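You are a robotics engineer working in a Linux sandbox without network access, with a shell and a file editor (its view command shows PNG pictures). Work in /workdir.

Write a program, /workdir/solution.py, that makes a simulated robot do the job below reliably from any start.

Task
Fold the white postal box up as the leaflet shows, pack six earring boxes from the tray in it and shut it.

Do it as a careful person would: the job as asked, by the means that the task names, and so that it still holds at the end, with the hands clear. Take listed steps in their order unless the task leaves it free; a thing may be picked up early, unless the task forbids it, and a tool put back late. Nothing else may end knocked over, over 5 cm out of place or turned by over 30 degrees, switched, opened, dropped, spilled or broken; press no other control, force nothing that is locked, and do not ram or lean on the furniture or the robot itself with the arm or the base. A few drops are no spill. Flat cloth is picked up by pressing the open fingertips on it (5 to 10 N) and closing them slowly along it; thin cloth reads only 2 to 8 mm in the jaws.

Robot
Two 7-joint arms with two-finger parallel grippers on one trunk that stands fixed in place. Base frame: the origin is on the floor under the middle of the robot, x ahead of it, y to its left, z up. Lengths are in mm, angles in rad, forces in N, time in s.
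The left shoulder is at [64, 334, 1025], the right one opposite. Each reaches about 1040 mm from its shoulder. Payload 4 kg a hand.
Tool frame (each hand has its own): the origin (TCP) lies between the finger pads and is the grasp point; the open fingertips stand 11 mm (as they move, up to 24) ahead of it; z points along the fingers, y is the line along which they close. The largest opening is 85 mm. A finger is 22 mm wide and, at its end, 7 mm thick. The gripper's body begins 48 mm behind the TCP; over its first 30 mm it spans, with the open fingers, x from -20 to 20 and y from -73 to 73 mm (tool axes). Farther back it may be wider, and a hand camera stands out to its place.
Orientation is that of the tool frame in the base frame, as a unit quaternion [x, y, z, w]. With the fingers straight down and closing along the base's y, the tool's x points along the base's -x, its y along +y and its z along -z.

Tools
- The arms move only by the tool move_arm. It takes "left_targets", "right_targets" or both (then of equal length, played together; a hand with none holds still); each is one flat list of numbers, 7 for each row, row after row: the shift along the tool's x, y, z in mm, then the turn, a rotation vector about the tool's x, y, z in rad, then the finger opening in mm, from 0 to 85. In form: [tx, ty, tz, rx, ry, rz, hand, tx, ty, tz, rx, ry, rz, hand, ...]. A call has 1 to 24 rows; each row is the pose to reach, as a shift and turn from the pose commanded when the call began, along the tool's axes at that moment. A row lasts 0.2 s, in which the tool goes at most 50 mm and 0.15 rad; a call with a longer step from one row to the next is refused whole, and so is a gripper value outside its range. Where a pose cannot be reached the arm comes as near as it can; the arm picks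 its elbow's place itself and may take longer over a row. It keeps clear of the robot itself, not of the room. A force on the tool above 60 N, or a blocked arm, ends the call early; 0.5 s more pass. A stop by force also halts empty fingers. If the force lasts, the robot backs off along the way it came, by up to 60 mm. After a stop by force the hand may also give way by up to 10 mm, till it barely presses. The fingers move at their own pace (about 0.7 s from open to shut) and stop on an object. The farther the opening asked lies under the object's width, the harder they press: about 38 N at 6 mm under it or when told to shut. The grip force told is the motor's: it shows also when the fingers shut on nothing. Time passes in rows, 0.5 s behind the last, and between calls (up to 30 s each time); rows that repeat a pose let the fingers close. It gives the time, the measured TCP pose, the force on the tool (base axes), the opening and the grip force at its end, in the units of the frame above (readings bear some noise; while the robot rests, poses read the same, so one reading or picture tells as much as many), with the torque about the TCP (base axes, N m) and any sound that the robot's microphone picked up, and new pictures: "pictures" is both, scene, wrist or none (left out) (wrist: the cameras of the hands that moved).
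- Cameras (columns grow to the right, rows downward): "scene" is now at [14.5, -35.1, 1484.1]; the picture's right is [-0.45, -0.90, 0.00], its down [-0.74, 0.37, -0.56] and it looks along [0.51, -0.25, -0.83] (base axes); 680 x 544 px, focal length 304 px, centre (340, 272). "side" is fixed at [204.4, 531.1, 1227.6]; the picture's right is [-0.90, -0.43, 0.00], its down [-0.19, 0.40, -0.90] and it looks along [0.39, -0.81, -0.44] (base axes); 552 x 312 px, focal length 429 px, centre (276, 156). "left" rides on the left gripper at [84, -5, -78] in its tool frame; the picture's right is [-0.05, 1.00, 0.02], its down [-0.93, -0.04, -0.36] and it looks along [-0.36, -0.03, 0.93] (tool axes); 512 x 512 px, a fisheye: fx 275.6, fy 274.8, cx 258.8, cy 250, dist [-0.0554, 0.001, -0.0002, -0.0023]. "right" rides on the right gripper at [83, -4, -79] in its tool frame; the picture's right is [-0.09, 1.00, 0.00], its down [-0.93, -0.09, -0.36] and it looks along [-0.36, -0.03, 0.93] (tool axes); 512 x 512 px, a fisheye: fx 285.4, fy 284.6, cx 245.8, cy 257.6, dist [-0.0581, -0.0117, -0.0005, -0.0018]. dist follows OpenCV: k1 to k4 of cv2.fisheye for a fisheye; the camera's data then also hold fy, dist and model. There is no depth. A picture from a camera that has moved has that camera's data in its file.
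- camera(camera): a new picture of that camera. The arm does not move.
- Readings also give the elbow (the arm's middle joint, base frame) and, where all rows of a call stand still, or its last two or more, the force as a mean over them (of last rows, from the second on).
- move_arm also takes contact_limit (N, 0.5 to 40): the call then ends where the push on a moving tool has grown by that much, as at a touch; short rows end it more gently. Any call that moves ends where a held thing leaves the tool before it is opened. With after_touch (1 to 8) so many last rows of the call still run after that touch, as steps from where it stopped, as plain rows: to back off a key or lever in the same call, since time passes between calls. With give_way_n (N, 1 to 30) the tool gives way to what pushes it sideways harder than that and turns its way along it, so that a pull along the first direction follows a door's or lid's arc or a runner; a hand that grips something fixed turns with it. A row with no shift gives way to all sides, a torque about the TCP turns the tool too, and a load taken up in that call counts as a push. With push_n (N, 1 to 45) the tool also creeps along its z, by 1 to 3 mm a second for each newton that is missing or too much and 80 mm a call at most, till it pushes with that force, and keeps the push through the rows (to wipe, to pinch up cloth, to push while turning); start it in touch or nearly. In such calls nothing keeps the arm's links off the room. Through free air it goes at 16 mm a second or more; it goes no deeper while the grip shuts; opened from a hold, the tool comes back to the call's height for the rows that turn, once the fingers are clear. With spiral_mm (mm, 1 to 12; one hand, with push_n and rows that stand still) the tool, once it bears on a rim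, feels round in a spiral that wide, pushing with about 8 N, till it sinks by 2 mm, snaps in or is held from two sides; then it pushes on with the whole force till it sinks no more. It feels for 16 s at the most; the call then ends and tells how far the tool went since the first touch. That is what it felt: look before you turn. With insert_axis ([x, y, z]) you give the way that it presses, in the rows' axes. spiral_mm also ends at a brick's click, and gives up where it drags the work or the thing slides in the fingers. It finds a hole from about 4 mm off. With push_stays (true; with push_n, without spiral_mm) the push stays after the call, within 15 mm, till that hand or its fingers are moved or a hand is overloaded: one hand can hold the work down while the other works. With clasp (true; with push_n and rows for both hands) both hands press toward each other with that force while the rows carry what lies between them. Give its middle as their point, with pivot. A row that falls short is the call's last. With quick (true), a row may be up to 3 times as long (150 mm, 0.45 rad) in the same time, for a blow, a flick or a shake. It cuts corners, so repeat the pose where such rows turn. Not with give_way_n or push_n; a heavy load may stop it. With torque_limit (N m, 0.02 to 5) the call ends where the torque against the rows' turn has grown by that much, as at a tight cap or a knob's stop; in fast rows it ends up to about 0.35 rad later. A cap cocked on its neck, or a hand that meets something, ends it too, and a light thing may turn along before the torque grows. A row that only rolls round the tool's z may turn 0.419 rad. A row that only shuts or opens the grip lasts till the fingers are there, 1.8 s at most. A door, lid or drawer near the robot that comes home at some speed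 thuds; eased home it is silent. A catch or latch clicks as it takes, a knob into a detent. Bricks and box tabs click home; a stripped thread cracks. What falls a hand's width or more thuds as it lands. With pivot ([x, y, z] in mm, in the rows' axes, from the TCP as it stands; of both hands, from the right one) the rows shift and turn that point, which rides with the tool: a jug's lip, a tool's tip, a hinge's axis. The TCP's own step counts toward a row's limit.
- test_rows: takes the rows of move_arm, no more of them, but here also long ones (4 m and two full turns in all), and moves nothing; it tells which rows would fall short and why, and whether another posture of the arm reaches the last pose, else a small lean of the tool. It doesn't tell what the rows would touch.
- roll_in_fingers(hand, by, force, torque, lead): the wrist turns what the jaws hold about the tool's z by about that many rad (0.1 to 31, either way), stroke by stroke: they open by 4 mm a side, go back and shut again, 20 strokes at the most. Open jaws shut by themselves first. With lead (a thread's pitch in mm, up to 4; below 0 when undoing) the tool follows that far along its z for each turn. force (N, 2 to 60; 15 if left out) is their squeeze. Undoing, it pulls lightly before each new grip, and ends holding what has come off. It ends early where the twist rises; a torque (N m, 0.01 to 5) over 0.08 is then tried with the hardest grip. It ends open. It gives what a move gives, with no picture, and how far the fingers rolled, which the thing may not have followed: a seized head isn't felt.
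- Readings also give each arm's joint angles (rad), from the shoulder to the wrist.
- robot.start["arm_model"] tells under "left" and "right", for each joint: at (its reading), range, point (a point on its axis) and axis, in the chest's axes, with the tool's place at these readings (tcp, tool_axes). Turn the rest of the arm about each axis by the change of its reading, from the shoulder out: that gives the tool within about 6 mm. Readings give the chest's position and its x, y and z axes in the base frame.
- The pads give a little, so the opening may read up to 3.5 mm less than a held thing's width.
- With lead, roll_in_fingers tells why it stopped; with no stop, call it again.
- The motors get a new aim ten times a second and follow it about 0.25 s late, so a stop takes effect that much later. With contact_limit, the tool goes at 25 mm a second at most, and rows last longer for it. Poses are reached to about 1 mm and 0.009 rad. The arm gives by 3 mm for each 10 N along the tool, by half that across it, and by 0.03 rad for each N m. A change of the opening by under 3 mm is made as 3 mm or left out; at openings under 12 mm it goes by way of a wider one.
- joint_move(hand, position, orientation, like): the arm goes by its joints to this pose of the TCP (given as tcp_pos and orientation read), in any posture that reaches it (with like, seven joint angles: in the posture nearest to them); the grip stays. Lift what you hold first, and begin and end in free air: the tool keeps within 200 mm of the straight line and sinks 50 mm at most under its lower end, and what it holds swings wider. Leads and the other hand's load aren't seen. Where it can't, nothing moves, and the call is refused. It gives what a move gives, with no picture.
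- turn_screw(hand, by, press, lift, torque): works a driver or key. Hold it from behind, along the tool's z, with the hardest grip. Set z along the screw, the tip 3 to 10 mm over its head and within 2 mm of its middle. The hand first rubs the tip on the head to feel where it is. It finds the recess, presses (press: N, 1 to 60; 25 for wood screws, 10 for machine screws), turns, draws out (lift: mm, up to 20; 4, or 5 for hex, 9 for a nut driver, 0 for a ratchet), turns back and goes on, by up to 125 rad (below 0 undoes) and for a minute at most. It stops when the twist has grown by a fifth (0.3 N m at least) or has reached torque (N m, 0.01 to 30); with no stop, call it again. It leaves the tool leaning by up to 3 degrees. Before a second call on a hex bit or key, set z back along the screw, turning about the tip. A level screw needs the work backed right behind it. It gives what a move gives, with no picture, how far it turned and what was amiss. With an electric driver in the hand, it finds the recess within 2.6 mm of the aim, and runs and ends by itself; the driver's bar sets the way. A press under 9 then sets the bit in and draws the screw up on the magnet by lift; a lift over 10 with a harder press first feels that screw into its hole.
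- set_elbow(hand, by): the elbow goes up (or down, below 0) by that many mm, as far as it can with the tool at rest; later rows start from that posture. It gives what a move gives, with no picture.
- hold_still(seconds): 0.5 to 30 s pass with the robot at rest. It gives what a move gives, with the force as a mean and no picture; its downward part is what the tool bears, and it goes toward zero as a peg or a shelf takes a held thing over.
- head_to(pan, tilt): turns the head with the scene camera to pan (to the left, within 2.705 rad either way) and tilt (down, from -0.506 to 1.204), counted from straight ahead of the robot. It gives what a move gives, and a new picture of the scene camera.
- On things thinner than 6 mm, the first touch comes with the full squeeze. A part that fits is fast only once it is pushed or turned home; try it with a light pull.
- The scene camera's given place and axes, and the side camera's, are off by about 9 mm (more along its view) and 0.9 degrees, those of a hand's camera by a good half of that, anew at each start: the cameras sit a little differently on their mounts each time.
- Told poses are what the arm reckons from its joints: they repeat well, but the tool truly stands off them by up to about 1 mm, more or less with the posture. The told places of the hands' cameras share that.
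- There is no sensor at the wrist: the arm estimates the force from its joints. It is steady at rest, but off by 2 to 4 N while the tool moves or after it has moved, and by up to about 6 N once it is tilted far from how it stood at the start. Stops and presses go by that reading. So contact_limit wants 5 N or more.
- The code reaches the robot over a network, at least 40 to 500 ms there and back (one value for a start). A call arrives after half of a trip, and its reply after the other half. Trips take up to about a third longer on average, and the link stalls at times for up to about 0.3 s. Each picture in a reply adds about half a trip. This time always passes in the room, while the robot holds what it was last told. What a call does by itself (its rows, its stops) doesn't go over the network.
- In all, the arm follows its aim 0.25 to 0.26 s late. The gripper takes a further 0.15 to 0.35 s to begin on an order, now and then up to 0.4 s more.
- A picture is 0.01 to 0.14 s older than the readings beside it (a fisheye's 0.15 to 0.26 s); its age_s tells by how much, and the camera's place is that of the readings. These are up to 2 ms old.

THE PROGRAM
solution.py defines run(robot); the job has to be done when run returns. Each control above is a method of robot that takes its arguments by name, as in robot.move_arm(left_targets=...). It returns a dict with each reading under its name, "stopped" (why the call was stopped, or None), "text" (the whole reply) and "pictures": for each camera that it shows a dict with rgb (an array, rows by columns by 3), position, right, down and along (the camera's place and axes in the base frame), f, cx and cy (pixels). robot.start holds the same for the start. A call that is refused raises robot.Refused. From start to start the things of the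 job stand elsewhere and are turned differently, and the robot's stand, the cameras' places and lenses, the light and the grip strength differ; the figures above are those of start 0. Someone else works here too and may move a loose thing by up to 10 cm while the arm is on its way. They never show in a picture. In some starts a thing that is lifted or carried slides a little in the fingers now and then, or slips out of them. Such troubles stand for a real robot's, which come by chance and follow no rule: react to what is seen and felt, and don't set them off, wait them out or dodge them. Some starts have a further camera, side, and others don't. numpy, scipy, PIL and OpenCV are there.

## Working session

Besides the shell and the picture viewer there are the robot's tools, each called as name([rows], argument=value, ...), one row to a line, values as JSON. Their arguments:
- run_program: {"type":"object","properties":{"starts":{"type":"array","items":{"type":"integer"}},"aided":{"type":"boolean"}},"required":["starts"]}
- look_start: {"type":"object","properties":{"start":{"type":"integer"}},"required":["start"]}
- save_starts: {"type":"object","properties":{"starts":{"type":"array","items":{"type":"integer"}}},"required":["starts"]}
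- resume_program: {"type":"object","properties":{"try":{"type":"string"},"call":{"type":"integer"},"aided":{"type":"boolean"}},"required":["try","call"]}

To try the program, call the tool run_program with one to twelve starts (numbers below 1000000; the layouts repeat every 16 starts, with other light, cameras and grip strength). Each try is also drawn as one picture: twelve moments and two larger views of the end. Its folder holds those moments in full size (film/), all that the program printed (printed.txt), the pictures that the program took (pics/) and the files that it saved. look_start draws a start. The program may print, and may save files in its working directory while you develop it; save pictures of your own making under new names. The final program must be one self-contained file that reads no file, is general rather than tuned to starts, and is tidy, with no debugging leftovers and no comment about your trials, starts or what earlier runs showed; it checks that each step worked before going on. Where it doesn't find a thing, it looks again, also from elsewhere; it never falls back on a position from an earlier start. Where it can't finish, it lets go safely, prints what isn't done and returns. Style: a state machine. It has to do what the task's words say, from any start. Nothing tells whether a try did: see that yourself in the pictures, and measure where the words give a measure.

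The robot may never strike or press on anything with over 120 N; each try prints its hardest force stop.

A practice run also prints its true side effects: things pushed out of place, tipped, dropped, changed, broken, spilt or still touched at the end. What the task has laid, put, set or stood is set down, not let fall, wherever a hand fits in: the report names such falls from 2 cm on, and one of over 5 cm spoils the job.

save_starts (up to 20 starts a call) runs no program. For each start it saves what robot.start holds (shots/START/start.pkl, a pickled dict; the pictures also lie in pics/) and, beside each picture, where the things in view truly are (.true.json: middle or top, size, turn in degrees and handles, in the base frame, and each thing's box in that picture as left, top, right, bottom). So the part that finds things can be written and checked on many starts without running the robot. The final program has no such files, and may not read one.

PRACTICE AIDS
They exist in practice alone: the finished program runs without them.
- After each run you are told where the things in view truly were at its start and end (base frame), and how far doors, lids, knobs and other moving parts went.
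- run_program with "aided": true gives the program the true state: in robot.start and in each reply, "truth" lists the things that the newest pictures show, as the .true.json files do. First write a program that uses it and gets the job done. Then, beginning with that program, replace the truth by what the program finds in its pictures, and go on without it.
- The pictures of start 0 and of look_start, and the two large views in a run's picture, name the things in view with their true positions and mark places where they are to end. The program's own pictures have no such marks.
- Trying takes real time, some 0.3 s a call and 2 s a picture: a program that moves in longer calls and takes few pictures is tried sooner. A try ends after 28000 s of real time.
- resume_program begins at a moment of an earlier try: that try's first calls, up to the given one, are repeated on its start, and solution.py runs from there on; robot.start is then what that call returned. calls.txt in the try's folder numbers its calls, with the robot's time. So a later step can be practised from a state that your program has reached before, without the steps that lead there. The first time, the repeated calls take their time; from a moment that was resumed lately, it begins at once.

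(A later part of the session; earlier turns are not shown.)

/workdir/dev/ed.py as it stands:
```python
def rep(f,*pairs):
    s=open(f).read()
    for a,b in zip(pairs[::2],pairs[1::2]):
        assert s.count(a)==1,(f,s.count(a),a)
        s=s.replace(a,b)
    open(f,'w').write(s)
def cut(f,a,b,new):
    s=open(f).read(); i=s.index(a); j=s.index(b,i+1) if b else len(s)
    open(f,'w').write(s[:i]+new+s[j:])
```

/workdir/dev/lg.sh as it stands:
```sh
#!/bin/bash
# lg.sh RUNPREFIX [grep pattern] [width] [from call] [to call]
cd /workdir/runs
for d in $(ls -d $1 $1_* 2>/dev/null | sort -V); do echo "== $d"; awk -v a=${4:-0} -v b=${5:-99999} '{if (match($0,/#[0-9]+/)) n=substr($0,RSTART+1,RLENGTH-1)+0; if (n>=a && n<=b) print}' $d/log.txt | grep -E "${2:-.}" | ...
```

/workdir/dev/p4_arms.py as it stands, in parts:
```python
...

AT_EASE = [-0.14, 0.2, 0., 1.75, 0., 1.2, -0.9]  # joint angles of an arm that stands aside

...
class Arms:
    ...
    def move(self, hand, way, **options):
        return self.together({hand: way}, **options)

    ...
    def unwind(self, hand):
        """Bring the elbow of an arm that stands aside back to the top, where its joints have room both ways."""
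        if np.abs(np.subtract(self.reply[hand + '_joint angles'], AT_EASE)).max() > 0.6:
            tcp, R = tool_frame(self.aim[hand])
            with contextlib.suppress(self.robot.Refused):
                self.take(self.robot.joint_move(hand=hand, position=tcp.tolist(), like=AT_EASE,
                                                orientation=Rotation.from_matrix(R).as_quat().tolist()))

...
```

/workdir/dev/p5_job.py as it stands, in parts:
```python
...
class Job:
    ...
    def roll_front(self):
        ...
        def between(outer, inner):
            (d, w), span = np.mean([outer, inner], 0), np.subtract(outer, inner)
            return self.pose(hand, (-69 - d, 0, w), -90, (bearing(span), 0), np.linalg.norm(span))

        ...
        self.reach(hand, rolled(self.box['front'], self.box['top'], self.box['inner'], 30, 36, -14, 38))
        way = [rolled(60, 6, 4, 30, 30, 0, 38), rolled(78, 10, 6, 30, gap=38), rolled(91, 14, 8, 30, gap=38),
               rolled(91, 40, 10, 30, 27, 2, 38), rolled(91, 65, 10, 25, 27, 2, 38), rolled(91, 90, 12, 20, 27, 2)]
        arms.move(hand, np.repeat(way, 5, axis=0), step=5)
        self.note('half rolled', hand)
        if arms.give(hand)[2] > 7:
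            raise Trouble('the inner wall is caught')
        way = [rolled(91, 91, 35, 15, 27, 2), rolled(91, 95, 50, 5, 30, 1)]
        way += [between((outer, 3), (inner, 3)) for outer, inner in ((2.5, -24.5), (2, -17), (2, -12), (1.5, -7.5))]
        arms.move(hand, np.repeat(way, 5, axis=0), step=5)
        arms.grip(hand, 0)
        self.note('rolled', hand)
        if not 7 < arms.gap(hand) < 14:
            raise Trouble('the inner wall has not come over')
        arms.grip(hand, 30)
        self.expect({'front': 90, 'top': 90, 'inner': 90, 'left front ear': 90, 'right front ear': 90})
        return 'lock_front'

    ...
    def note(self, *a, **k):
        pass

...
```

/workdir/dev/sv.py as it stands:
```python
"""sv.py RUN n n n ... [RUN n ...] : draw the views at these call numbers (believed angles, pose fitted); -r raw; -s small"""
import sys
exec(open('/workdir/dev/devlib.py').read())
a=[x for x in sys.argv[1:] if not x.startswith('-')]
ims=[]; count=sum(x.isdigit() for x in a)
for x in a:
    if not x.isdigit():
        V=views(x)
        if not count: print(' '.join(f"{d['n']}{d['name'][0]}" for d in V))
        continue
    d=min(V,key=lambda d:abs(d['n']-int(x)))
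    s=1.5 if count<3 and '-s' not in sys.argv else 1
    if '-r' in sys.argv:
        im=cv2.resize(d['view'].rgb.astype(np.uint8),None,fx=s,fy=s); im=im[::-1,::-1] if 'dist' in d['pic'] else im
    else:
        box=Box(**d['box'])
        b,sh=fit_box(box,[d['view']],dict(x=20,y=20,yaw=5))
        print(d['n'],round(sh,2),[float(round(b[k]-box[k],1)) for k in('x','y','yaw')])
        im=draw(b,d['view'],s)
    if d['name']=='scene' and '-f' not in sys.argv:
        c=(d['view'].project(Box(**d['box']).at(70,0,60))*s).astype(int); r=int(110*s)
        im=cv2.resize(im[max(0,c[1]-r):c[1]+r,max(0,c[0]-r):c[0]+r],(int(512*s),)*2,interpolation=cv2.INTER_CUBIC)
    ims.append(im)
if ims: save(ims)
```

run_program(starts=[23,30,112,127,142,1], aided=true)

```text
start 23: the program ran to its end; ended at 1168 s after 605 calls; force stops 0; side effects: none; picture: runs/057_start23/film.png
truly, at the start (base frame, mm): white postal box middle [608.0, -100.0, 734.0], turned 5.0 degrees; earring box middle [533.0, -395.0, 744.0], turned 91.0 degrees; white postal box inside top [607.0, -98.0, 735.0], turned 5.0 degrees; earring box middle [530.0, -317.0, 744.0], turned -156.0 degrees; earring box middle [599.0, -316.0, 744.0], turned -173.0 degrees; earring box middle [590.0, -392.0, 744.0], turned 79.0 degrees; earring box middle [684.0, -392.0, 744.0], turned 172.0 degrees; earring box middle [656.0, -300.0, 744.0], turned 166.0 degrees; spray bottle trigger middle [210.0, -706.0, 978.0], turned to -0.0 degrees (shut 0.0, open 20.0); white postal box left lid wing middle [492.0, 63.0, 734.0], turned to 0.0 degrees (shut 90.0, open 0.0); white postal box left back ear middle [491.0, -23.0, 734.0], turned to 0.0 degrees (shut 90.0, open 0.0); white postal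 box left side middle [498.0, -110.0, 734.0], turned to 0.0 degrees (shut 90.0, open 0.0); spray bottle middle [177.0, -689.0, 887.0], turned 153.0 degrees; white postal box lid middle [593.0, 70.0, 734.0], turned to -0.0 degrees (shut 90.0, open 0.0); white postal box back wall middle [600.0, -13.0, 734.0], turned to -0.0 degrees (shut 90.0, open 0.0); white postal box lid flap middle [586.0, 147.0, 734.0], turned to 0.0 degrees (shut 90.0, open 0.0)
truly, at the end (base frame, mm): white postal box middle [541.0, -36.0, 734.0], turned -12.0 degrees; earring box middle [496.0, 1.0, 743.0], turned 168.0 degrees; white postal box inside top [541.0, -34.0, 735.0], turned -12.0 degrees; earring box middle [595.0, -18.0, 743.0], turned 78.0 degrees; earring box middle [487.0, -43.0, 743.0], turned 168.0 degrees; earring box middle [585.0, -66.0, 743.0], turned -12.0 degrees; earring box middle [532.0, -59.0, 743.0], turned 168.0 degrees; earring box middle [546.0, -5.0, 743.0], turned -102.0 degrees; white postal box lid middle [542.0, -29.0, 769.0], turned to 94.8 degrees (shut 90.0, open 0.0); white postal box wall top middle [527.0, -101.0, 771.0], turned to 89.5 degrees (shut 90.0, open 0.0); white postal box left lid wing middle [458.0, -14.0, 756.0], turned to 96.7 degrees (shut 90.0, open 0.0); white postal box lid flap middle [529.0, -93.0, 754.0], turned to 84.4 degrees (shut 90.0, open 0.0); white postal box inner wall middle [528.0, -97.0, 753.0], turned to 89.4 degrees (shut 90.0, open 0.0); white postal box left side middle [451.0, -17.0, 753.0], turned to 90.0 degrees (shut 90.0, open 0.0); white postal box front wall middle [526.0, -104.0, 753.0], turned to 89.1 degrees (shut 90.0, open 0.0); white postal box left front ear middle [460.0, -86.0, 752.0], turned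 to 89.5 degrees (shut 90.0, open 0.0)
truly, parts that move: spray bottle trigger turns from 0 (shut) to 20 (open) degrees: -0 at the start, -0 to -0 on the way, -0 at the end; white postal box left lid wing turns from 90 (shut) to 0 (open) degrees: 0 at the start, 0 to 162 on the way, 96.7 at the end; white postal box left back ear turns from 90 (shut) to 0 (open) degrees: 0 at the start, -64.3 to 170.8 on the way, 99.7 at the end; white postal box left side turns from 90 (shut) to 0 (open) degrees: 0 at the start, 0 to 155.9 on the way, 90 at the end; white postal box lid turns from 90 (shut) to 0 (open) degrees: -0 at the start, -0.1 to 94.8 on the way, 94.8 at the end; white postal box back wall turns from 90 (shut) to 0 (open) degrees: -0 at the start, -0.1 to 91.1 on the way, 86.8 at the end; white postal box lid flap turns from 90 (shut) to 0 (open) degrees: 0 at the start, 0 to 101.3 on the way, 84.4 at the end; white postal box left front ear turns from 90 (shut) to 0 (open) degrees: 0 at the start, -64.3 to 162.7 on the way, 89.5 at the end
roll_front: the inner wall has not come over
The box is folded, packed with six earring boxes and shut.

start 30: the program ran to its end; ended at 1123 s after 581 calls; force stops 0; side effects: none; picture: runs/057_start30/film.png
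truly, at the start (base frame, mm): white postal box middle [431.0, 70.0, 749.0], turned -57.0 degrees; earring box middle [553.0, -134.0, 759.0], turned -147.0 degrees; white postal box inside top [432.0, 71.0, 750.0], turned -57.0 degrees; earring box middle [458.0, -270.0, 759.0], turned 30.0 degrees; earring box middle [585.0, -209.0, 759.0], turned 160.0 degrees; earring box middle [517.0, -235.0, 759.0], turned -124.0 degrees; earring box middle [494.0, -180.0, 759.0], turned -149.0 degrees; earring box middle [435.0, -201.0, 759.0], turned 177.0 degrees; white postal box right side middle [490.0, -23.0, 749.0], turned to 0.0 degrees (shut 90.0, open 0.0); white postal box back wall middle [505.0, 117.0, 749.0], turned to -0.0 degrees (shut 90.0, open 0.0); white postal box front wall middle [357.0, 22.0, 749.0], turned to -0.0 degrees (shut 90.0, open 0.0); white postal box right back ear middle [563.0, 24.0, 749.0], turned to 0.0 degrees (shut 90.0, open 0.0); white postal box right front ear middle [416.0, -71.0, 749.0], turned to 0.0 degrees (shut 90.0, open 0.0); white postal box wall top middle [339.0, 10.0, 749.0], turned to -0.0 degrees (shut 90.0, open 0.0); white postal box inner wall middle [321.0, -1.0, 749.0], turned to 0.0 degrees (shut 90.0, open 0.0); white postal box left side middle [372.0, 162.0, 749.0], turned to 0.0 degrees (shut 90.0, open 0.0)
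truly, at the end (base frame, mm): white postal box middle [447.0, -16.0, 749.0], turned 1.0 degrees; earring box middle [395.0, 12.0, 758.0], turned -180.0 degrees; white postal box inside top [447.0, -15.0, 750.0], turned 1.0 degrees; earring box middle [496.0, 12.0, 758.0], turned 0.0 degrees; earring box middle [397.0, -32.0, 758.0], turned -180.0 degrees; earring box middle [496.0, -33.0, 758.0], turned -179.0 degrees; earring box middle [446.0, -41.0, 758.0], turned -89.0 degrees; earring box middle [445.0, 15.0, 758.0], turned -179.0 degrees; white postal box lid middle [446.0, -9.0, 787.0], turned to 92.8 degrees (shut 90.0, open 0.0); white postal box wall top middle [447.0, -82.0, 786.0], turned to 84.6 degrees (shut 90.0, open 0.0); white postal box lid flap middle [447.0, -74.0, 773.0], turned to 86.0 degrees (shut 90.0, open 0.0); white postal box inner wall middle [447.0, -78.0, 768.0], turned to 94.2 degrees (shut 90.0, open 0.0); white postal box front wall middle [447.0, -86.0, 767.0], turned to 89.2 degrees (shut 90.0, open 0.0); white postal box right lid wing middle [533.0, -11.0, 773.0], turned to 93.1 degrees (shut 90.0, open 0.0); white postal box left lid wing middle [361.0, -13.0, 773.0], turned to 94.9 degrees (shut 90.0, open 0.0); white postal box right front ear middle [517.0, -81.0, 768.0], turned to 89.4 degrees (shut 90.0, open 0.0)
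truly, parts that move: white postal box right side turns from 90 (shut) to 0 (open) degrees: 0 at the start, 0 to 146.2 on the way, 88.4 at the end; white postal box back wall turns from 90 (shut) to 0 (open) degrees: -0 at the start, -0.1 to 91.1 on the way, 86.4 at the end; white postal box front wall turns from 90 (shut) to 0 (open) degrees: -0 at the start, -0 to 91.1 on the way, 89.2 at the end; white postal box right back ear turns from 90 (shut) to 0 (open) degrees: 0 at the start, -27.9 to 164.6 on the way, 97.9 at the end; white postal box right front ear turns from 90 (shut) to 0 (open) degrees: 0 at the start, -27.9 to 152.1 on the way, 89.4 at the end; white postal box wall top turns from 90 (shut) to 0 (open) degrees: -0 at the start, -0 to 93.5 on the way, 84.6 at the end; white postal box inner wall turns from 90 (shut) to 0 (open) degrees: 0 at the start, 0 to 108.9 on the way, 94.2 at the end; white postal box left side turns from 90 (shut) to 0 (open) degrees: 0 at the start, 0 to 157.2 on the way, 90 at the end
The box is folded, packed with six earring boxes and shut.

start 112: the program ran to its end; ended at 1387 s after 626 calls; force stops 0; side effects: none; picture: runs/057_start112/film.png
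truly, at the start (base frame, mm): white postal box middle [481.0, -141.0, 745.0], turned -109.0 degrees; earring box middle [419.0, -414.0, 756.0], turned 16.0 degrees; white postal box inside top [483.0, -142.0, 747.0], turned -109.0 degrees; earring box middle [565.0, -411.0, 756.0], turned -109.0 degrees; earring box middle [429.0, -353.0, 756.0], turned -92.0 degrees; earring box middle [496.0, -415.0, 756.0], turned -169.0 degrees; earring box middle [501.0, -353.0, 756.0], turned 38.0 degrees; earring box middle [574.0, -339.0, 756.0], turned 87.0 degrees; white postal box left front ear middle [433.0, -8.0, 745.0], turned to 0.0 degrees (shut 90.0, open 0.0); white postal box inner wall middle [357.0, -99.0, 745.0], turned to 0.0 degrees (shut 90.0, open 0.0); white postal box wall top middle [378.0, -106.0, 745.0], turned to -0.0 degrees (shut 90.0, open 0.0); white postal box front wall middle [398.0, -113.0, 745.0], turned to -0.0 degrees (shut 90.0, open 0.0); white postal box left side middle [517.0, -37.0, 745.0], turned to 0.0 degrees (shut 90.0, open 0.0); white postal box right front ear middle [362.0, -216.0, 745.0], turned to 0.0 degrees (shut 90.0, open 0.0); white postal box right side middle [446.0, -245.0, 745.0], turned to 0.0 degrees (shut 90.0, open 0.0); white postal box left back ear middle [599.0, -65.0, 745.0], turned to 0.0 degrees (shut 90.0, open 0.0)
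truly, at the end (base frame, mm): white postal box middle [451.0, -117.0, 745.0], turned -2.0 degrees; earring box middle [401.0, -88.0, 755.0], turned -2.0 degrees; white postal box inside top [451.0, -116.0, 747.0], turned -2.0 degrees; earring box middle [500.0, -90.0, 755.0], turned 178.0 degrees; earring box middle [400.0, -133.0, 755.0], turned 178.0 degrees; earring box middle [500.0, -137.0, 755.0], turned -91.0 degrees; earring box middle [449.0, -141.0, 755.0], turned -1.0 degrees; earring box middle [451.0, -85.0, 755.0], turned 178.0 degrees; white postal box lid middle [451.0, -110.0, 782.0], turned to 93.6 degrees (shut 90.0, open 0.0); white postal box wall top middle [449.0, -184.0, 782.0], turned to 87.2 degrees (shut 90.0, open 0.0); white postal box lid flap middle [449.0, -175.0, 768.0], turned to 85.4 degrees (shut 90.0, open 0.0); white postal box back wall middle [453.0, -47.0, 764.0], turned to 86.5 degrees (shut 90.0, open 0.0); white postal box inner wall middle [449.0, -180.0, 764.0], turned to 91.7 degrees (shut 90.0, open 0.0); white postal box left lid wing middle [366.0, -110.0, 768.0], turned to 99.6 degrees (shut 90.0, open 0.0); white postal box right lid wing middle [537.0, -116.0, 768.0], turned to 96.2 degrees (shut 90.0, open 0.0); white postal box front wall middle [449.0, -187.0, 764.0], turned to 89.1 degrees (shut 90.0, open 0.0)
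truly, parts that move: white postal box left front ear turns from 90 (shut) to 0 (open) degrees: 0 at the start, -69.9 to 164.8 on the way, 89.4 at the end; white postal box inner wall turns from 90 (shut) to 0 (open) degrees: 0 at the start, 0 to 108.3 on the way, 91.7 at the end; white postal box wall top turns from 90 (shut) to 0 (open) degrees: -0 at the start, -0 to 91.6 on the way, 87.2 at the end; white postal box front wall turns from 90 (shut) to 0 (open) degrees: -0 at the start, -0 to 91.3 on the way, 89.1 at the end; white postal box left side turns from 90 (shut) to 0 (open) degrees: 0 at the start, 0 to 157.6 on the way, 89.6 at the end; white postal box right front ear turns from 90 (shut) to 0 (open) degrees: 0 at the start, -36.9 to 153.4 on the way, 89.4 at the end; white postal box right side turns from 90 (shut) to 0 (open) degrees: 0 at the start, 0 to 148.4 on the way, 88.8 at the end; white postal box left back ear turns from 90 (shut) to 0 (open) degrees: 0 at the start, -69.9 to 168.8 on the way, 100.2 at the end
fold_near_wing: the left wing stands at 1 degrees
The box is folded, packed with six earring boxes and shut.

start 127: the program ran to its end; ended at 775 s after 354 calls; force stops 0; side effects: none; picture: runs/057_start127/film.png
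truly, at the start (base frame, mm): white postal box middle [435.0, 22.0, 749.0], turned -40.0 degrees; earring box middle [477.0, -218.0, 760.0], turned 115.0 degrees; white postal box inside top [436.0, 23.0, 751.0], turned -40.0 degrees; earring box middle [611.0, -289.0, 760.0], turned 38.0 degrees; earring box middle [532.0, -298.0, 760.0], turned 164.0 degrees; earring box middle [467.0, -283.0, 760.0], turned -119.0 degrees; earring box middle [546.0, -224.0, 760.0], turned -74.0 degrees; earring box middle [608.0, -222.0, 760.0], turned -31.0 degrees; white postal box left side middle [350.0, 92.0, 749.0], turned to 0.0 degrees (shut 90.0, open 0.0); white postal box front wall middle [379.0, -46.0, 749.0], turned to -0.0 degrees (shut 90.0, open 0.0); white postal box left front ear middle [294.0, 24.0, 749.0], turned to 0.0 degrees (shut 90.0, open 0.0); white postal box wall top middle [365.0, -62.0, 749.0], turned to -0.0 degrees (shut 90.0, open 0.0); white postal box inner wall middle [351.0, -79.0, 749.0], turned to 0.0 degrees (shut 90.0, open 0.0); white postal box back wall middle [491.0, 90.0, 749.0], turned to -0.0 degrees (shut 90.0, open 0.0); white postal box left back ear middle [406.0, 159.0, 749.0], turned to 0.0 degrees (shut 90.0, open 0.0); white postal box right side middle [520.0, -48.0, 749.0], turned to 0.0 degrees (shut 90.0, open 0.0)
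truly, at the end (base frame, mm): white postal box middle [439.0, -58.0, 750.0], turned -9.0 degrees; earring box middle [477.0, -218.0, 760.0], turned 115.0 degrees; white postal box inside top [439.0, -56.0, 751.0], turned -9.0 degrees; earring box middle [611.0, -289.0, 760.0], turned 38.0 degrees; earring box middle [532.0, -298.0, 760.0], turned 164.0 degrees; earring box middle [467.0, -283.0, 760.0], turned -119.0 degrees; earring box middle [546.0, -224.0, 760.0], turned -74.0 degrees; earring box middle [608.0, -222.0, 760.0], turned -31.0 degrees; plain roller middle [428.0, 380.0, 776.0], turned -91.0 degrees; pressure screw middle [507.0, 373.0, 777.0], turned -91.0 degrees; grooved roller middle [358.0, 372.0, 776.0], turned -91.0 degrees; hand wheel middle [544.0, 284.0, 805.0], turned 89.0 degrees; pressure screw middle [569.0, 372.0, 777.0], turned -91.0 degrees; bridge nut middle [328.0, 554.0, 755.0], turned -91.0 degrees; tray middle [541.0, -250.0, 753.0], turned -93.0 degrees; white postal box wall top middle [425.0, -149.0, 781.0], turned to 53.6 degrees (shut 90.0, open 0.0)
truly, parts that move: white postal box left side turns from 90 (shut) to 0 (open) degrees: 0 at the start, 0 to 155.9 on the way, 89.3 at the end; white postal box front wall turns from 90 (shut) to 0 (open) degrees: -0 at the start, -0 to 91.3 on the way, 49.6 at the end; white postal box left front ear turns from 90 (shut) to 0 (open) degrees: 0 at the start, -64.2 to 161.7 on the way, 89.4 at the end; white postal box wall top turns from 90 (shut) to 0 (open) degrees: -0 at the start, -0 to 92.2 on the way, 53.6 at the end; white postal box inner wall turns from 90 (shut) to 0 (open) degrees: 0 at the start, 0 to 75 on the way, 44 at the end; white postal box back wall turns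 from 90 (shut) to 0 (open) degrees: -0 at the start, -0.1 to 0.3 on the way, 0.1 at the end; white postal box left back ear turns from 90 (shut) to 0 (open) degrees: 0 at the start, -64.2 to 0.1 on the way, -34.5 at the end; white postal box right side turns from 90 (shut) to 0 (open) degrees: 0 at the start, 0 to 154.9 on the way, 90.6 at the end
roll_front: the inner wall has not come over
roll_front: the inner wall has not come over
roll_front: the inner wall has not come over
roll_front: the inner wall has not come over
roll_front: the inner wall has not come over
Not done: roll front, lock front, fold back ears, raise back, fold far wing, fold near wing, fold tuck, pick case, place case, shut lid, check lid. 0 of six earring boxes are packed.

start 142: the program ran to its end; ended at 1157 s after 591 calls; force stops 0; side effects: none; picture: runs/057_start142/film.png
truly, at the start (base frame, mm): white postal box middle [431.0, 70.0, 749.0], turned -57.0 degrees; earring box middle [553.0, -133.0, 759.0], turned -147.0 degrees; white postal box inside top [432.0, 71.0, 750.0], turned -57.0 degrees; earring box middle [458.0, -270.0, 759.0], turned 30.0 degrees; earring box middle [585.0, -209.0, 759.0], turned 160.0 degrees; earring box middle [518.0, -235.0, 759.0], turned -124.0 degrees; earring box middle [494.0, -180.0, 759.0], turned -149.0 degrees; earring box middle [435.0, -201.0, 759.0], turned 177.0 degrees; tray middle [505.0, -201.0, 753.0], turned 111.0 degrees; white postal box back wall middle [505.0, 117.0, 749.0], turned to -0.0 degrees (shut 90.0, open 0.0); white postal box right side middle [490.0, -23.0, 749.0], turned to 0.0 degrees (shut 90.0, open 0.0); white postal box front wall middle [357.0, 22.0, 749.0], turned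 to -0.0 degrees (shut 90.0, open 0.0); white postal box left side middle [371.0, 162.0, 749.0], turned to 0.0 degrees (shut 90.0, open 0.0); white postal box right back ear middle [563.0, 24.0, 749.0], turned to 0.0 degrees (shut 90.0, open 0.0); white postal box left back ear middle [445.0, 209.0, 749.0], turned to 0.0 degrees (shut 90.0, open 0.0); white postal box wall top middle [339.0, 11.0, 749.0], turned to -0.0 degrees (shut 90.0, open 0.0)
truly, at the end (base frame, mm): white postal box middle [446.0, -14.0, 749.0], turned 0.0 degrees; earring box middle [395.0, 15.0, 758.0], turned -180.0 degrees; white postal box inside top [446.0, -12.0, 750.0], turned 0.0 degrees; earring box middle [494.0, 13.0, 758.0], turned 179.0 degrees; earring box middle [394.0, -31.0, 758.0], turned 0.0 degrees; earring box middle [494.0, -32.0, 758.0], turned 90.0 degrees; earring box middle [446.0, -39.0, 758.0], turned 0.0 degrees; earring box middle [447.0, 18.0, 758.0], turned -90.0 degrees; white postal box lid middle [446.0, -7.0, 786.0], turned to 93.3 degrees (shut 90.0, open 0.0); white postal box wall top middle [445.0, -80.0, 786.0], turned to 86.3 degrees (shut 90.0, open 0.0); white postal box back wall middle [446.0, 56.0, 767.0], turned to 86.7 degrees (shut 90.0, open 0.0); white postal box right lid wing middle [531.0, -10.0, 772.0], turned to 95.3 degrees (shut 90.0, open 0.0); white postal box lid flap middle [445.0, -72.0, 771.0], turned to 85.8 degrees (shut 90.0, open 0.0); white postal box right back ear middle [517.0, 50.0, 767.0], turned to 94.2 degrees (shut 90.0, open 0.0); white postal box inner wall middle [445.0, -76.0, 768.0], turned to 92.6 degrees (shut 90.0, open 0.0); white postal box right side middle [537.0, -14.0, 767.0], turned to 88.8 degrees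 (shut 90.0, open 0.0)
truly, parts that move: white postal box back wall turns from 90 (shut) to 0 (open) degrees: -0 at the start, -0.1 to 91.2 on the way, 86.7 at the end; white postal box right side turns from 90 (shut) to 0 (open) degrees: 0 at the start, 0 to 146.4 on the way, 88.8 at the end; white postal box front wall turns from 90 (shut) to 0 (open) degrees: -0 at the start, -0 to 91.2 on the way, 89.1 at the end; white postal box left side turns from 90 (shut) to 0 (open) degrees: 0 at the start, 0 to 158.1 on the way, 89.7 at the end; white postal box right back ear turns from 90 (shut) to 0 (open) degrees: 0 at the start, -28.3 to 161.4 on the way, 94.2 at the end; white postal box left back ear turns from 90 (shut) to 0 (open) degrees: 0 at the start, -71.5 to 169.7 on the way, 100.6 at the end; white postal box wall top turns from 90 (shut) to 0 (open) degrees: -0 at the start, -0 to 97.7 on the way, 86.3 at the end; white postal box left lid wing turns from 90 (shut) to 0 (open) degrees: 0 at the start, 0 to 161.1 on the way, 96.2 at the end
pick_case: the earring box is not between the fingers
The box is folded, packed with six earring boxes and shut.

start 1: the program ran to its end; ended at 1184 s after 572 calls; force stops 0; side effects: none; picture: runs/057_start1/film.png
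truly, at the start (base frame, mm): white postal box middle [412.0, -138.0, 739.0], turned -90.0 degrees; earring box middle [409.0, -324.0, 749.0], turned -1.0 degrees; white postal box inside top [414.0, -138.0, 740.0], turned -90.0 degrees; earring box middle [477.0, -338.0, 749.0], turned 33.0 degrees; earring box middle [410.0, -404.0, 749.0], turned 84.0 degrees; earring box middle [473.0, -401.0, 749.0], turned -71.0 degrees; earring box middle [570.0, -402.0, 749.0], turned -66.0 degrees; earring box middle [556.0, -318.0, 749.0], turned 87.0 degrees; white postal box left side middle [412.0, -28.0, 739.0], turned to 0.0 degrees (shut 90.0, open 0.0); white postal box left front ear middle [323.0, -29.0, 739.0], turned to 0.0 degrees (shut 90.0, open 0.0); white postal box left back ear middle [499.0, -28.0, 739.0], turned to 0.0 degrees (shut 90.0, open 0.0); white postal box front wall middle [325.0, -139.0, 739.0], turned to -0.0 degrees (shut 90.0, open 0.0); white postal box wall top middle [303.0, -139.0, 739.0], turned to -0.0 degrees (shut 90.0, open 0.0); white postal box inner wall middle [281.0, -139.0, 739.0], turned to 0.0 degrees (shut 90.0, open 0.0); white postal box back wall middle [500.0, -138.0, 739.0], turned to -0.0 degrees (shut 90.0, open 0.0); white postal box left lid wing middle [585.0, -37.0, 739.0], turned to 0.0 degrees (shut 90.0, open 0.0)
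truly, at the end (base frame, mm): white postal box middle [446.0, -88.0, 739.0], turned -2.0 degrees; earring box middle [397.0, -57.0, 748.0], turned -91.0 degrees; white postal box inside top [446.0, -86.0, 740.0], turned -2.0 degrees; earring box middle [497.0, -60.0, 748.0], turned -2.0 degrees; earring box middle [395.0, -103.0, 748.0], turned 89.0 degrees; earring box middle [495.0, -107.0, 748.0], turned -2.0 degrees; earring box middle [445.0, -112.0, 748.0], turned 0.0 degrees; earring box middle [447.0, -55.0, 748.0], turned 88.0 degrees; white postal box lid middle [446.0, -80.0, 775.0], turned to 94.2 degrees (shut 90.0, open 0.0); white postal box wall top middle [444.0, -154.0, 776.0], turned to 87.6 degrees (shut 90.0, open 0.0); white postal box lid flap middle [445.0, -145.0, 760.0], turned to 84.9 degrees (shut 90.0, open 0.0); white postal box inner wall middle [444.0, -150.0, 758.0], turned to 91.3 degrees (shut 90.0, open 0.0); white postal box front wall middle [444.0, -157.0, 757.0], turned to 89.1 degrees (shut 90.0, open 0.0); white postal box left lid wing middle [361.0, -81.0, 761.0], turned to 97.1 degrees (shut 90.0, open 0.0); white postal box left front ear middle [376.0, -152.0, 757.0], turned to 89.5 degrees (shut 90.0, open 0.0); white postal box left side middle [355.0, -85.0, 757.0], turned to 90.3 degrees (shut 90.0, open 0.0)
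truly, parts that move: white postal box left side turns from 90 (shut) to 0 (open) degrees: 0 at the start, 0 to 158 on the way, 90.3 at the end; white postal box left front ear turns from 90 (shut) to 0 (open) degrees: 0 at the start, -71 to 159.9 on the way, 89.5 at the end; white postal box left back ear turns from 90 (shut) to 0 (open) degrees: 0 at the start, -71 to 165 on the way, 97.9 at the end; white postal box front wall turns from 90 (shut) to 0 (open) degrees: -0 at the start, -0 to 91.2 on the way, 89.1 at the end; white postal box wall top turns from 90 (shut) to 0 (open) degrees: -0 at the start, -0 to 97.8 on the way, 87.6 at the end; white postal box inner wall turns from 90 (shut) to 0 (open) degrees: 0 at the start, 0 to 108.8 on the way, 91.3 at the end; white postal box back wall turns from 90 (shut) to 0 (open) degrees: -0 at the start, -0.3 to 91.1 on the way, 87 at the end; white postal box left lid wing turns from 90 (shut) to 0 (open) degrees: 0 at the start, 0 to 162.7 on the way, 97.1 at the end
The box is folded, packed with six earring boxes and shut.
```

```bash
cd /workdir/dev; ./lg.sh 057 'unwind|limit' 170 | head -70
```

```text
== 057_start1
 #100 unwind left [0.4 0.1 0.7 1.8 -0.1 1.3 -0.8] [-0.2 0.1 -0 1.7 0 1.3 -0.9] [0 -0.3 0.3]
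 #199 unwind right [0.5 0.1 0.8 1.8 -0.1 1.3 -0.8] [-0.2 0.1 0 1.8 -0 1.3 -0.9] [0.1 0 0.4]
 #347 unwind left [0.6 0.2 0.8 1.8 -0.1 1.3 -0.7] [-0.1 0.1 0 1.8 -0 1.3 -0.9] [-0.2 0.1 -0.3]
 #537 unwind right [0.9 0.3 1.4 1.8 -0.3 1.3 -0.5] [-0.2 0.1 -0 1.8 0 1.3 -0.9] [-0.4 -0.1 -0.9]
== 057_start23
 #65 unwind left [0.4 0.1 0.7 1.8 -0.1 1.3 -0.8] [-0.1 0.1 0.1 1.8 -0 1.3 -0.9] [-0.4 0 -0.5]
 #196 unwind right [0.5 0.2 0.8 1.8 -0.1 1.3 -0.8] [-0.2 0.1 -0 1.8 0 1.3 -0.9] [0.4 0.4 -1 ]
 #383 unwind left [0.4 0.1 0.6 1.8 -0.1 1.3 -0.8] [-0.1 0.1 0 1.7 -0 1.3 -0.9] [0.3 0.3 -0.3]
 #569 unwind right [0.8 0.2 1.1 1.8 -0.2 1.3 -0.6] [-0.2 0.1 0 1.8 -0 1.3 -0.9] [0.8 0.1 0.1]
== 057_start30
 #3 unwind right [2.3 -0.2 2.4 1.8 0.1 1.3 -1 ] [-0.2 0.1 -0 1.7 0 1.3 -0.9] [-0.2 0.4 0.2]
 #21 unwind left [0.5 0.2 0.8 1.8 -0.1 1.3 -0.8] [-0.1 0.1 0 1.7 0 1.3 -0.9] [-0.1 -0.3 0.1]
 #309 unwind right [0.5 0.2 0.7 1.8 -0.1 1.3 -0.8] [-0.1 0.1 0.1 1.7 -0 1.3 -0.9] [0.2 0 0.1]
 #546 unwind right [0.4 0.1 0.6 1.8 -0.1 1.3 -0.8] [-0.1 0.1 0 1.7 0 1.3 -0.9] [-0.2 0.4 -0.4]
== 057_start112
 #3 unwind left [0.6 0.2 0.9 1.8 -0.1 1.3 -0.7] [-0.1 0.1 0 1.7 -0 1.3 -0.9] [0 0.4 -0.1]
 #4 unwind right [-1 0.2 -1 1.7 0.2 1.3 -1.1] [-0.2 0.1 -0 1.8 0 1.3 -0.9] [0.3 0 -0.1]
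 #216 unwind right [0.4 0.1 0.6 1.8 -0.1 1.3 -0.8] [-0.1 0.1 0.1 1.8 -0 1.3 -0.9] [-0.4 -0.4 0.3]
 #355 unwind left [0.5 0.1 0.7 1.8 -0.1 1.3 -0.8] [-0.1 0.1 -0 1.7 0 1.3 -0.9] [0.2 -0.6 0 ]
 #406 unwind left [0.5 0.2 0.8 1.8 -0.1 1.3 -0.7] [-0.2 0.1 -0 1.7 -0 1.2 -0.9] [0.4 -0.7 -0.1]
 #590 unwind right [1 0.3 1.4 1.8 -0.3 1.3 -0.5] [-0.1 0.1 0 1.8 -0 1.3 -0.9] [0.5 0 -0.3]
== 057_start127
 #3 unwind left [0.5 0.2 0.8 1.8 -0.1 1.3 -0.7] [-0.2 0.1 -0 1.7 0 1.3 -0.9] [-0.1 -0.3 0 ]
 #218 unwind right [0.6 0.1 0.9 1.8 -0.1 1.3 -0.7] [-0.1 0.1 0.1 1.8 -0 1.3 -0.9] [0.2 0.2 -0.5]
 #288 unwind right [0.4 0.1 0.6 1.8 -0.1 1.3 -0.8] [-0.2 0.1 -0 1.8 0 1.3 -0.9] [0 0 -0.2]
 #354 unwind right [0.7 0.2 1 1.8 -0.1 1.3 -0.7] [-0.1 0.1 0 1.8 -0 1.3 -0.9] [0.3 0.1 0.4]
== 057_start142
 #20 unwind left [0.4 0.1 0.6 1.8 -0.1 1.3 -0.8] [-0.1 0.1 0 1.7 -0 1.3 -0.9] [-0.2 0.2 -0.2]
 #291 unwind right [0.4 0.1 0.7 1.8 -0.1 1.3 -0.8] [-0.2 0.1 -0 1.8 -0 1.3 -0.9] [0.2 0.7 -0.4]
```

```bash
cd /workdir/dev; ./lg.sh 057 'rolled' 200; ./lg.sh 052 ' rolled' 200 | grep -v half; ./lg.sh 057_start127 . 220 146 215
```

```text
== 057_start1
#181 half rolled | r [-53.4 -0.7 29 ] e=[0.7 0.4 3.6] f=[1.5 0.8 7.2] g=39.6 || {x=448 y=-72 yaw=88 top=84.2 inner=15.1 front=91.2 rfe=99.5 lfe=99.8 rs=88.4}
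#185 rolled | r [-67.7 -0.8 3.6] e=[0.8 -1.7 0.6] f=[1.6 -1.7 3.7] g=9.2 || {inner=108.8 front=89.9 top=71.4 rfe=89.5 lfe=89.5}
== 057_start23
#186 half rolled | r [-54.6 -0.1 30.1] e=[0 -0.7 4.7] f=[-1.7 -3.3 8.9] g=37.7 || {x=545 top=82.4 inner=15.2 front=91.3 lfe=102.6 rfe=102.2}
#191 rolled | r [-66 -1.9 7.4] e=[1.9 -0.1 4.4] f=[0.1 -4.6 9 ] g=14.1 || {y=-62 top=72.1 inner=99.9 front=89 rfe=89.4 lfe=89.9}
#222 half rolled | r [-54.3 -0.3 25.3] e=[0.3 -0.5 -0.1] f=[0.6 0.5 0.5] g=38.1 || {top=80.8 inner=98}
#225 rolled | r [-68 -0.4 3.4] e=[0.3 -2 0.4] f=[2.6 -2.4 6.7] g=9.2 || {inner=99.2 front=90}
== 057_start30
#199 half rolled | r [-53.5 -1.7 27.7] e=[1.7 0.4 2.3] f=[0.6 -1.7 6.6] g=39.7 || {top=89.8 inner=11.7 front=91.1 rfe=96.7 lfe=98.1}
#202 rolled | r [-64.7 -1.4 6.1] e=[1.4 1.3 3.1] f=[1.1 0.3 6.3] g=9.3 || {y=63 inner=108.9 top=71.4 front=89.9 rfe=89.5 lfe=89.5}
== 057_start112
#199 half rolled | r [-53.8 0.1 26.8] e=[-0.1 0.1 1.4] f=[-0.3 -2.3 9.3] g=37.8 || {x=454 y=-81 top=87.3 inner=16.6 front=91.2 lfe=101 rfe=101.1}
#202 rolled | r [-67.3 -0 3.6] e=[0 -1.3 0.6] f=[0.7 -3.5 8.5] g=9.4 || {inner=107.9 front=89.9 top=72.4 lfe=89.5 rfe=89.5}
== 057_start127
#210 half rolled | r [-53.8 -1.8 29 ] e=[1.8 0.2 3.6] f=[-1.2 -3.1 10.1] g=38.8 || {y=25 top=87.2 inner=11.3 front=91.3 rfe=103.4 lfe=103.5}
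#213 rolled | r [-60.5 -0.8 2.4] e=[0.4 5.5 -0.6] f=[0.6 9.1 0 ] g=33.6 || {y=24 yaw=94 inner=75 front=83 top=65.3 rfe=89.2 lfe=89.2 rs=91.9}
#245 half rolled | r [-54.8 -1.5 28.4] e=[1.6 -0.9 3 ] f=[-1.3 -0.8 5.7] g=42.8 || {y=23 top=67.9 inner=39.2 front=90.7 rfe=91.3 lfe=91.4}
#248 rolled | r [-63.9 -1.9 5.8] e=[1.8 2.2 2.8] f=[-0.3 3.9 4.5] g=57.2 || {inner=57.7 top=83.6 front=85.7 rfe=89.2 lfe=89.2}
#279 half rolled | r [-53.9 -0.8 27.5] e=[0.8 -0 2.1] f=[0 0.8 6.3] g=42.8 || {top=72.3 inner=39.6 front=86.3 rfe=94.3 lfe=96}
#282 rolled | r [-60.8 -1.2 5.4] e=[1.2 5.2 2.4] f=[1 6.2 4.2] g=52 || {y=-5 inner=55.3 top=86.1 rfe=89.3 lfe=89.3}
#314 half rolled | r [-55.4 -1.3 27.5] e=[1.3 -1.6 2.1] f=[-1.2 -1.8 5.7] g=42.8 || {y=-6 top=69.2 inner=40.5 front=90.8 rfe=91.9 lfe=92.1}
#317 rolled | r [-63.8 -1.7 5.8] e=[1.7 2.2 2.8] f=[-1.1 2.8 4 ] g=59.6 || {inner=55.8 top=79.3 front=83.9 rfe=89 lfe=89}
#346 half rolled | r [-54 -1 27.7] e=[1 -0.3 2.3] f=[-1 -0.9 5.4] g=42 || {y=-57 top=74.1 inner=38.4 front=84.6 lfe=96 rfe=94.3}
#349 rolled | r [-59.1 -1.2 6.1] e=[2.2 6.6 3.1] f=[1.8 8.9 5.4] g=42.8 || {y=-58 inner=59 top=86.6 front=86.6 rfe=89.3 lfe=89.4}
== 057_start142
#181 half rolled | r [-53 0.8 26.3] e=[-0.8 0.8 0.9] f=[1 2.2 1.9] g=38.2 || {top=83.3 inner=19.4 front=91 lfe=96.8 rfe=98.8}
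#185 rolled | r [-67.1 0.4 3.8] e=[-0.4 -1.1 0.8] f=[0 -0.5 2.3] g=9.4 || {inner=109.2 front=90 top=71.1 lfe=89.5 rfe=89.5}
== 052_start12
#188 rolled | r [-67.4 -0.3 3.4] e=[0.2 -1.4 0.4] f=[0.7 -1.6 3.6] g=9.6 || {inner=104.4 front=89.7 top=75.9 lfe=89.5 rfe=89.5}
== 052_start17
#204 rolled | r [-67.5 -1.1 5.7] e=[1.1 -1.5 2.7] f=[1.5 -0.8 3.9] g=9.2 || {y=-77 inner=107.9 front=89.9 top=72.4 lfe=89.5 rfe=89.5}
== 052_start20
#218 rolled | r [-67.5 -0.7 3.6] e=[0.7 -1.5 0.6] f=[2.5 -2.9 0.5] g=9.2 || {inner=105.4 front=89.7 top=75 lfe=89.5 rfe=89.5 rs=92}
== 052_start21
#186 rolled | r [-67.3 -1.1 6.4] e=[1.1 -1.3 3.4] f=[0.7 -4.9 7.8] g=9.1 || {x=453 inner=107.6 top=72.7 front=90 lfe=89.5 rfe=89.5}
== 052_start23
#194 rolled | r [-68.3 0.3 3.3] e=[-0.4 -2.3 0.3] f=[-0.5 -3.2 5.5] g=9.2 || {inner=98.4 front=89.5 top=82.3 lfe=89.5 rfe=89.5}
== 052_start30
== 052_start35
#189 rolled | r [-68.2 -0.6 3.3] e=[0.5 -2.2 0.3] f=[1.8 -3.2 1.5] g=9.3 || {inner=108.4 front=89.9 top=71.8 lfe=89.5 rfe=89.5}
== 052_start40
#197 rolled | r [-66.7 -1.4 6.7] e=[1.4 -0.7 3.7] f=[0.9 -3.8 7.1] g=9.3 || {inner=108.6 top=71.7 front=89.9 rfe=89.5 lfe=89.5}
== 057_start127
#148 nudge | r [-38 -92.1 14.5] e=[0.6 0 0.5] f=[2.1 0.3 0.5] g=2.8 || {rs=90.2}
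#149 nudged | r [-38.3 -91.4 14.7] e=[-0.1 -0.3 0.7] f=[0.6 0.8 -0.3] g=20
#155 inspect shares=[0.71] angles={ls=92 rs=89.8 lfe=97.2 rfe=96} ERR -0.6,1.6,-0.5
#155 STATE name=raise_front Q [0.1 0.1 0.3 1.7 -0 1.3 -0.8] [0.7 0.4 -0.2 1.7 0.1 1.1 -0.9] ERR 0.6,-0.8,-0.4
#159 room now=215.2 best=39.6 goal=[420 25 95] ERR 0.6,-0.8,-0.4
#163 confirm share=0.85 moved=0.79 ERR 0.6,-0.8,-0.4
#166 pinch | l [-0.2 -91.7 11.9] e=[0.2 -0.1 -0.1] f=[0.1 -0.4 -0.4] g=2.8
#167 slid | l [0.1 -92.3 11.9] e=[0.8 0.2 -0.6] f=[0.3 0 1.4] g=2.8 || {x=421 y=26}
#172 inspect shares=[0.87] angles={} ERR -1,-1,0
#176 confirm share=0.82 moved=0.83 ERR -0.6,-0,-0.2
#181 hold | l [50 0 6.3] e=[0 0 0] f=[-0.8 3.4 40.8] g=0
#185 edge off=0.54 | r [-159.7 -0.6 0.1] e=[1 -5.5 2.1] f=[1.6 -10 6.4] g=40.4
#186 first | r [-162.2 -0.1 5.2] e=[0 1 0.2] f=[-0.3 1.3 -0.9] g=40.4 || {inner=1.30 top=1.30 front=1.20}
#187 lift | r [-119.3 -0.2 65.8] e=[0.3 -0.6 -0.1] f=[-0.1 -3.6 -0.4] g=40.4 || {inner=8.6 top=10 front=52}
#188 front | r [-150.8 -0.6 46.4] e=[0.6 0.8 0.4] f=[-0.1 1.1 0.2] g=40.4 || {inner=1.40 top=1.40 front=39.7}
#194 inspect shares=[0.67] angles={front=41.3 inner=-1.25 ls=92 rs=89.8} ERR -0.3,0.2,-0.4
#194 STATE name=roll_front Q [0.2 0.1 0.4 1.8 -0.1 1.3 -0.8] [0.6 0.3 -0.2 1.7 0.1 1.1 -0.9] ERR 0.1,0.3,-0.3
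#199 confirm share=0.80 moved=0.69 ERR 0.1,0.3,-0.3
#204 hold | l [50 -1.4 6.1] e=[0 0 0] f=[-0.7 2.6 41.4] g=0
#210 half rolled | r [-53.8 -1.8 29 ] e=[1.8 0.2 3.6] f=[-1.2 -3.1 10.1] g=38.8 || {y=25 top=87.2 inner=11.3 front=91.3 rfe=103.4 lfe=103.5}
#213 rolled | r [-60.5 -0.8 2.4] e=[0.4 5.5 -0.6] f=[0.6 9.1 0 ] g=33.6 || {y=24 yaw=94 inner=75 front=83 top=65.3 rfe=89.2 lfe=89.2 rs=91.9}
#213 TROUBLE text=the inner wall has not come over ERR -0.2,2.9,0.4
 at [('roll_front', 1276)]
#213 STATE name=recover Q [0.3 0.7 -0 2.1 -0.9 0.4 -1 ] [0.9 0.8 0.3 1.8 -0.4 0.7 -0.3] ERR -0.2,2.9,0.4
```

```bash
cd /workdir/dev; python - <<'E'
from ed import *
rep('p4_arms.py','AT_EASE = [-0.14, 0.2, 0., 1.75, 0., 1.2, -0.9]','AT_EASE = [0.4, 0.15, 0.7, 1.8, -0.1, 1.3, -0.8]','AT_EASE)).max() > 0.6','AT_EASE)).max() > 1',
'Bring the elbow of an arm that stands aside back to the top, where its joints have room both ways.','Bring an arm that stands aside into a posture in which its joints have room both ways.')
rep('p5_job.py','''        way += [between((outer, 3), (inner, 3)) for outer, inner in ((2.5, -24.5), (2, -17), (2, -12), (1.5, -7.5))]
        arms.move(hand, np.repeat(way, 5, axis=0), step=5)
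''','''        way += [between((outer, 3), (inner, 3)) for outer, inner in ((2.5, -24.5), (2, -17), (2, -12), (1.5, -7.5))]
        for pose in way:
            arms.move(hand, [pose] * 5, step=5)
            self.note('rolling', hand, gap=pose[6])
''')
E
./build.py --maxt 0 --resume 057_start127 roll_front --resume 057_start23 roll_front --stop lock_front --peek "rolling:right,half rolled:right,rolled:right"
```

```text
057_start127 resume at call 194
057_start23 resume at call 170
```

resume_program(try="057_start127", call=194, aided=true)

```text
start 127: the program ran to its end; ended at 467 s after 38 calls; force stops 0; side effects: post box is still touched; post box front is still touched; post box inner is still touched; picture: runs/058_start127/film.png
truly, at the start (base frame, mm): white postal box middle [435.0, 22.0, 749.0], turned -40.0 degrees; earring box middle [477.0, -218.0, 760.0], turned 115.0 degrees; white postal box inside top [436.0, 23.0, 751.0], turned -40.0 degrees; earring box middle [611.0, -289.0, 760.0], turned 38.0 degrees; earring box middle [532.0, -298.0, 760.0], turned 164.0 degrees; earring box middle [467.0, -283.0, 760.0], turned -119.0 degrees; earring box middle [546.0, -224.0, 760.0], turned -74.0 degrees; earring box middle [608.0, -222.0, 760.0], turned -31.0 degrees; white postal box left side middle [350.0, 92.0, 749.0], turned to 0.0 degrees (shut 90.0, open 0.0); white postal box front wall middle [379.0, -46.0, 749.0], turned to -0.0 degrees (shut 90.0, open 0.0); white postal box left front ear middle [294.0, 24.0, 749.0], turned to 0.0 degrees (shut 90.0, open 0.0); white postal box wall top middle [365.0, -62.0, 749.0], turned to -0.0 degrees (shut 90.0, open 0.0); white postal box inner wall middle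 [351.0, -79.0, 749.0], turned to 0.0 degrees (shut 90.0, open 0.0); white postal box back wall middle [491.0, 90.0, 749.0], turned to -0.0 degrees (shut 90.0, open 0.0); white postal box left back ear middle [406.0, 159.0, 749.0], turned to 0.0 degrees (shut 90.0, open 0.0); white postal box right side middle [520.0, -48.0, 749.0], turned to 0.0 degrees (shut 90.0, open 0.0)
truly, at the end (base frame, mm): white postal box middle [421.0, 25.0, 749.0], turned 5.0 degrees; earring box middle [477.0, -218.0, 760.0], turned 115.0 degrees; white postal box inside top [421.0, 27.0, 751.0], turned 5.0 degrees; earring box middle [611.0, -289.0, 760.0], turned 38.0 degrees; earring box middle [532.0, -298.0, 760.0], turned 164.0 degrees; earring box middle [467.0, -283.0, 760.0], turned -119.0 degrees; earring box middle [546.0, -224.0, 760.0], turned -74.0 degrees; earring box middle [608.0, -222.0, 760.0], turned -31.0 degrees; white postal box inner wall middle [426.0, -35.0, 771.0], turned to 100.2 degrees (shut 90.0, open 0.0); white postal box wall top middle [427.0, -41.0, 788.0], turned to 71.9 degrees (shut 90.0, open 0.0); white postal box front wall middle [427.0, -44.0, 768.0], turned to 88.9 degrees (shut 90.0, open 0.0); white postal box back wall middle [414.0, 112.0, 749.0], turned to 0.0 degrees (shut 90.0, open 0.0); white postal box right front ear middle [495.0, -35.0, 767.0], turned to 89.5 degrees (shut 90.0, open 0.0); white postal box left front ear middle [359.0, -46.0, 767.0], turned to 89.5 degrees (shut 90.0, open 0.0); white postal box right back ear middle [516.0, 117.0, 768.0], turned to -30.9 degrees (shut 90.0, open 0.0); white postal box left back ear middle [312.0, 100.0, 768.0], turned to -34.7 degrees (shut 90.0, open 0.0)
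truly, parts that move: white postal box left side turns from 90 (shut) to 0 (open) degrees: 0 at the start, 0 to 155.9 on the way, 89.7 at the end; white postal box front wall turns from 90 (shut) to 0 (open) degrees: -0 at the start, -0 to 91.3 on the way, 88.9 at the end; white postal box left front ear turns from 90 (shut) to 0 (open) degrees: 0 at the start, -64.2 to 161.7 on the way, 89.5 at the end; white postal box wall top turns from 90 (shut) to 0 (open) degrees: -0 at the start, -0 to 99.1 on the way, 71.9 at the end; white postal box inner wall turns from 90 (shut) to 0 (open) degrees: 0 at the start, 0 to 100.2 on the way, 100.2 at the end; white postal box back wall turns from 90 (shut) to 0 (open) degrees: -0 at the start, -0.1 to -0 on the way, 0 at the end; white postal box left back ear turns from 90 (shut) to 0 (open) degrees: 0 at the start, -64.2 to 0.1 on the way, -34.7 at the end; white postal box right side turns from 90 (shut) to 0 (open) degrees: 0 at the start, 0 to 154.9 on the way, 89.9 at the end
roll_front: the inner wall has not come over
```

```bash
cd /workdir/dev; ./lg.sh 058 'roll' 220; python sv.py 058_start127; python sv.py -r 058_start127 212 215 218 221 224 232
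```

```text
== 058_start127
#194 STATE name=roll_front Q [0.2 0.1 0.4 1.8 -0.1 1.3 -0.8] [0.6 0.3 -0.2 1.7 0.1 1.1 -0.9] ERR 0.1,0.3,-0.3 || {x=421 y=26 z=748 yaw=95 lfe=96 inner=1.40 ls=89.7 top=1.40 front=39.7 rfe=94.3 lbe=-34.7}
#209 half rolled | r [-53.3 -0.5 29.2] e=[0.5 0.6 3.8] f=[-0.9 -1.1 8.2] g=39.6 || {y=25 top=86.8 inner=10.8 front=91.3 lfe=103.8 rfe=103.7}
#212 rolling gap=31.5 | r [-55.4 -0.6 24.8] e=[0.5 0.9 7.3] f=[-2.4 -2.4 14.6] g=34 || {top=91.7 inner=22.7 lfe=100.3 rfe=100.3}
#215 rolling gap=26.4 | r [-57.4 -1.2 16.8] e=[1.1 1 4.6] f=[-0.2 -1.9 9.1] g=28 || {top=99.1 inner=35.9 rfe=94.6 lfe=94.6}
#218 rolling gap=27 | r [-57.8 -0.8 7.2] e=[0.8 0.3 4.2] f=[0.9 -1.8 9 ] g=28 || {inner=48.6 rfe=93.6 lfe=93.6}
#221 rolling gap=19 | r [-60.1 -0.9 5.8] e=[0.8 1.5 2.8] f=[2.3 0.8 5.8] g=24 || {inner=57.5 top=97.6 front=88.7 rfe=91 lfe=91}
#224 rolling gap=14 | r [-61.3 -0.8 5.7] e=[0.6 2.7 2.7] f=[1.4 2.3 6.3] g=22.4 || {inner=65.6 top=92.6 rfe=90 lfe=90}
#227 rolling gap=9 | r [-62.6 -1 5.8] e=[0.7 3.5 2.8] f=[1.3 3.2 5.6] g=19.6 || {inner=78.8 top=84.3}
#230 rolled | r [-64.8 -0.8 6.2] e=[0.7 1.2 3.2] f=[1 0.3 6.5] g=15.2 || {inner=96.9 top=73.5}
 at [('roll_front', 1278)]
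199l 211r 214r 217r 220r 223r 226r 229r 232r
```

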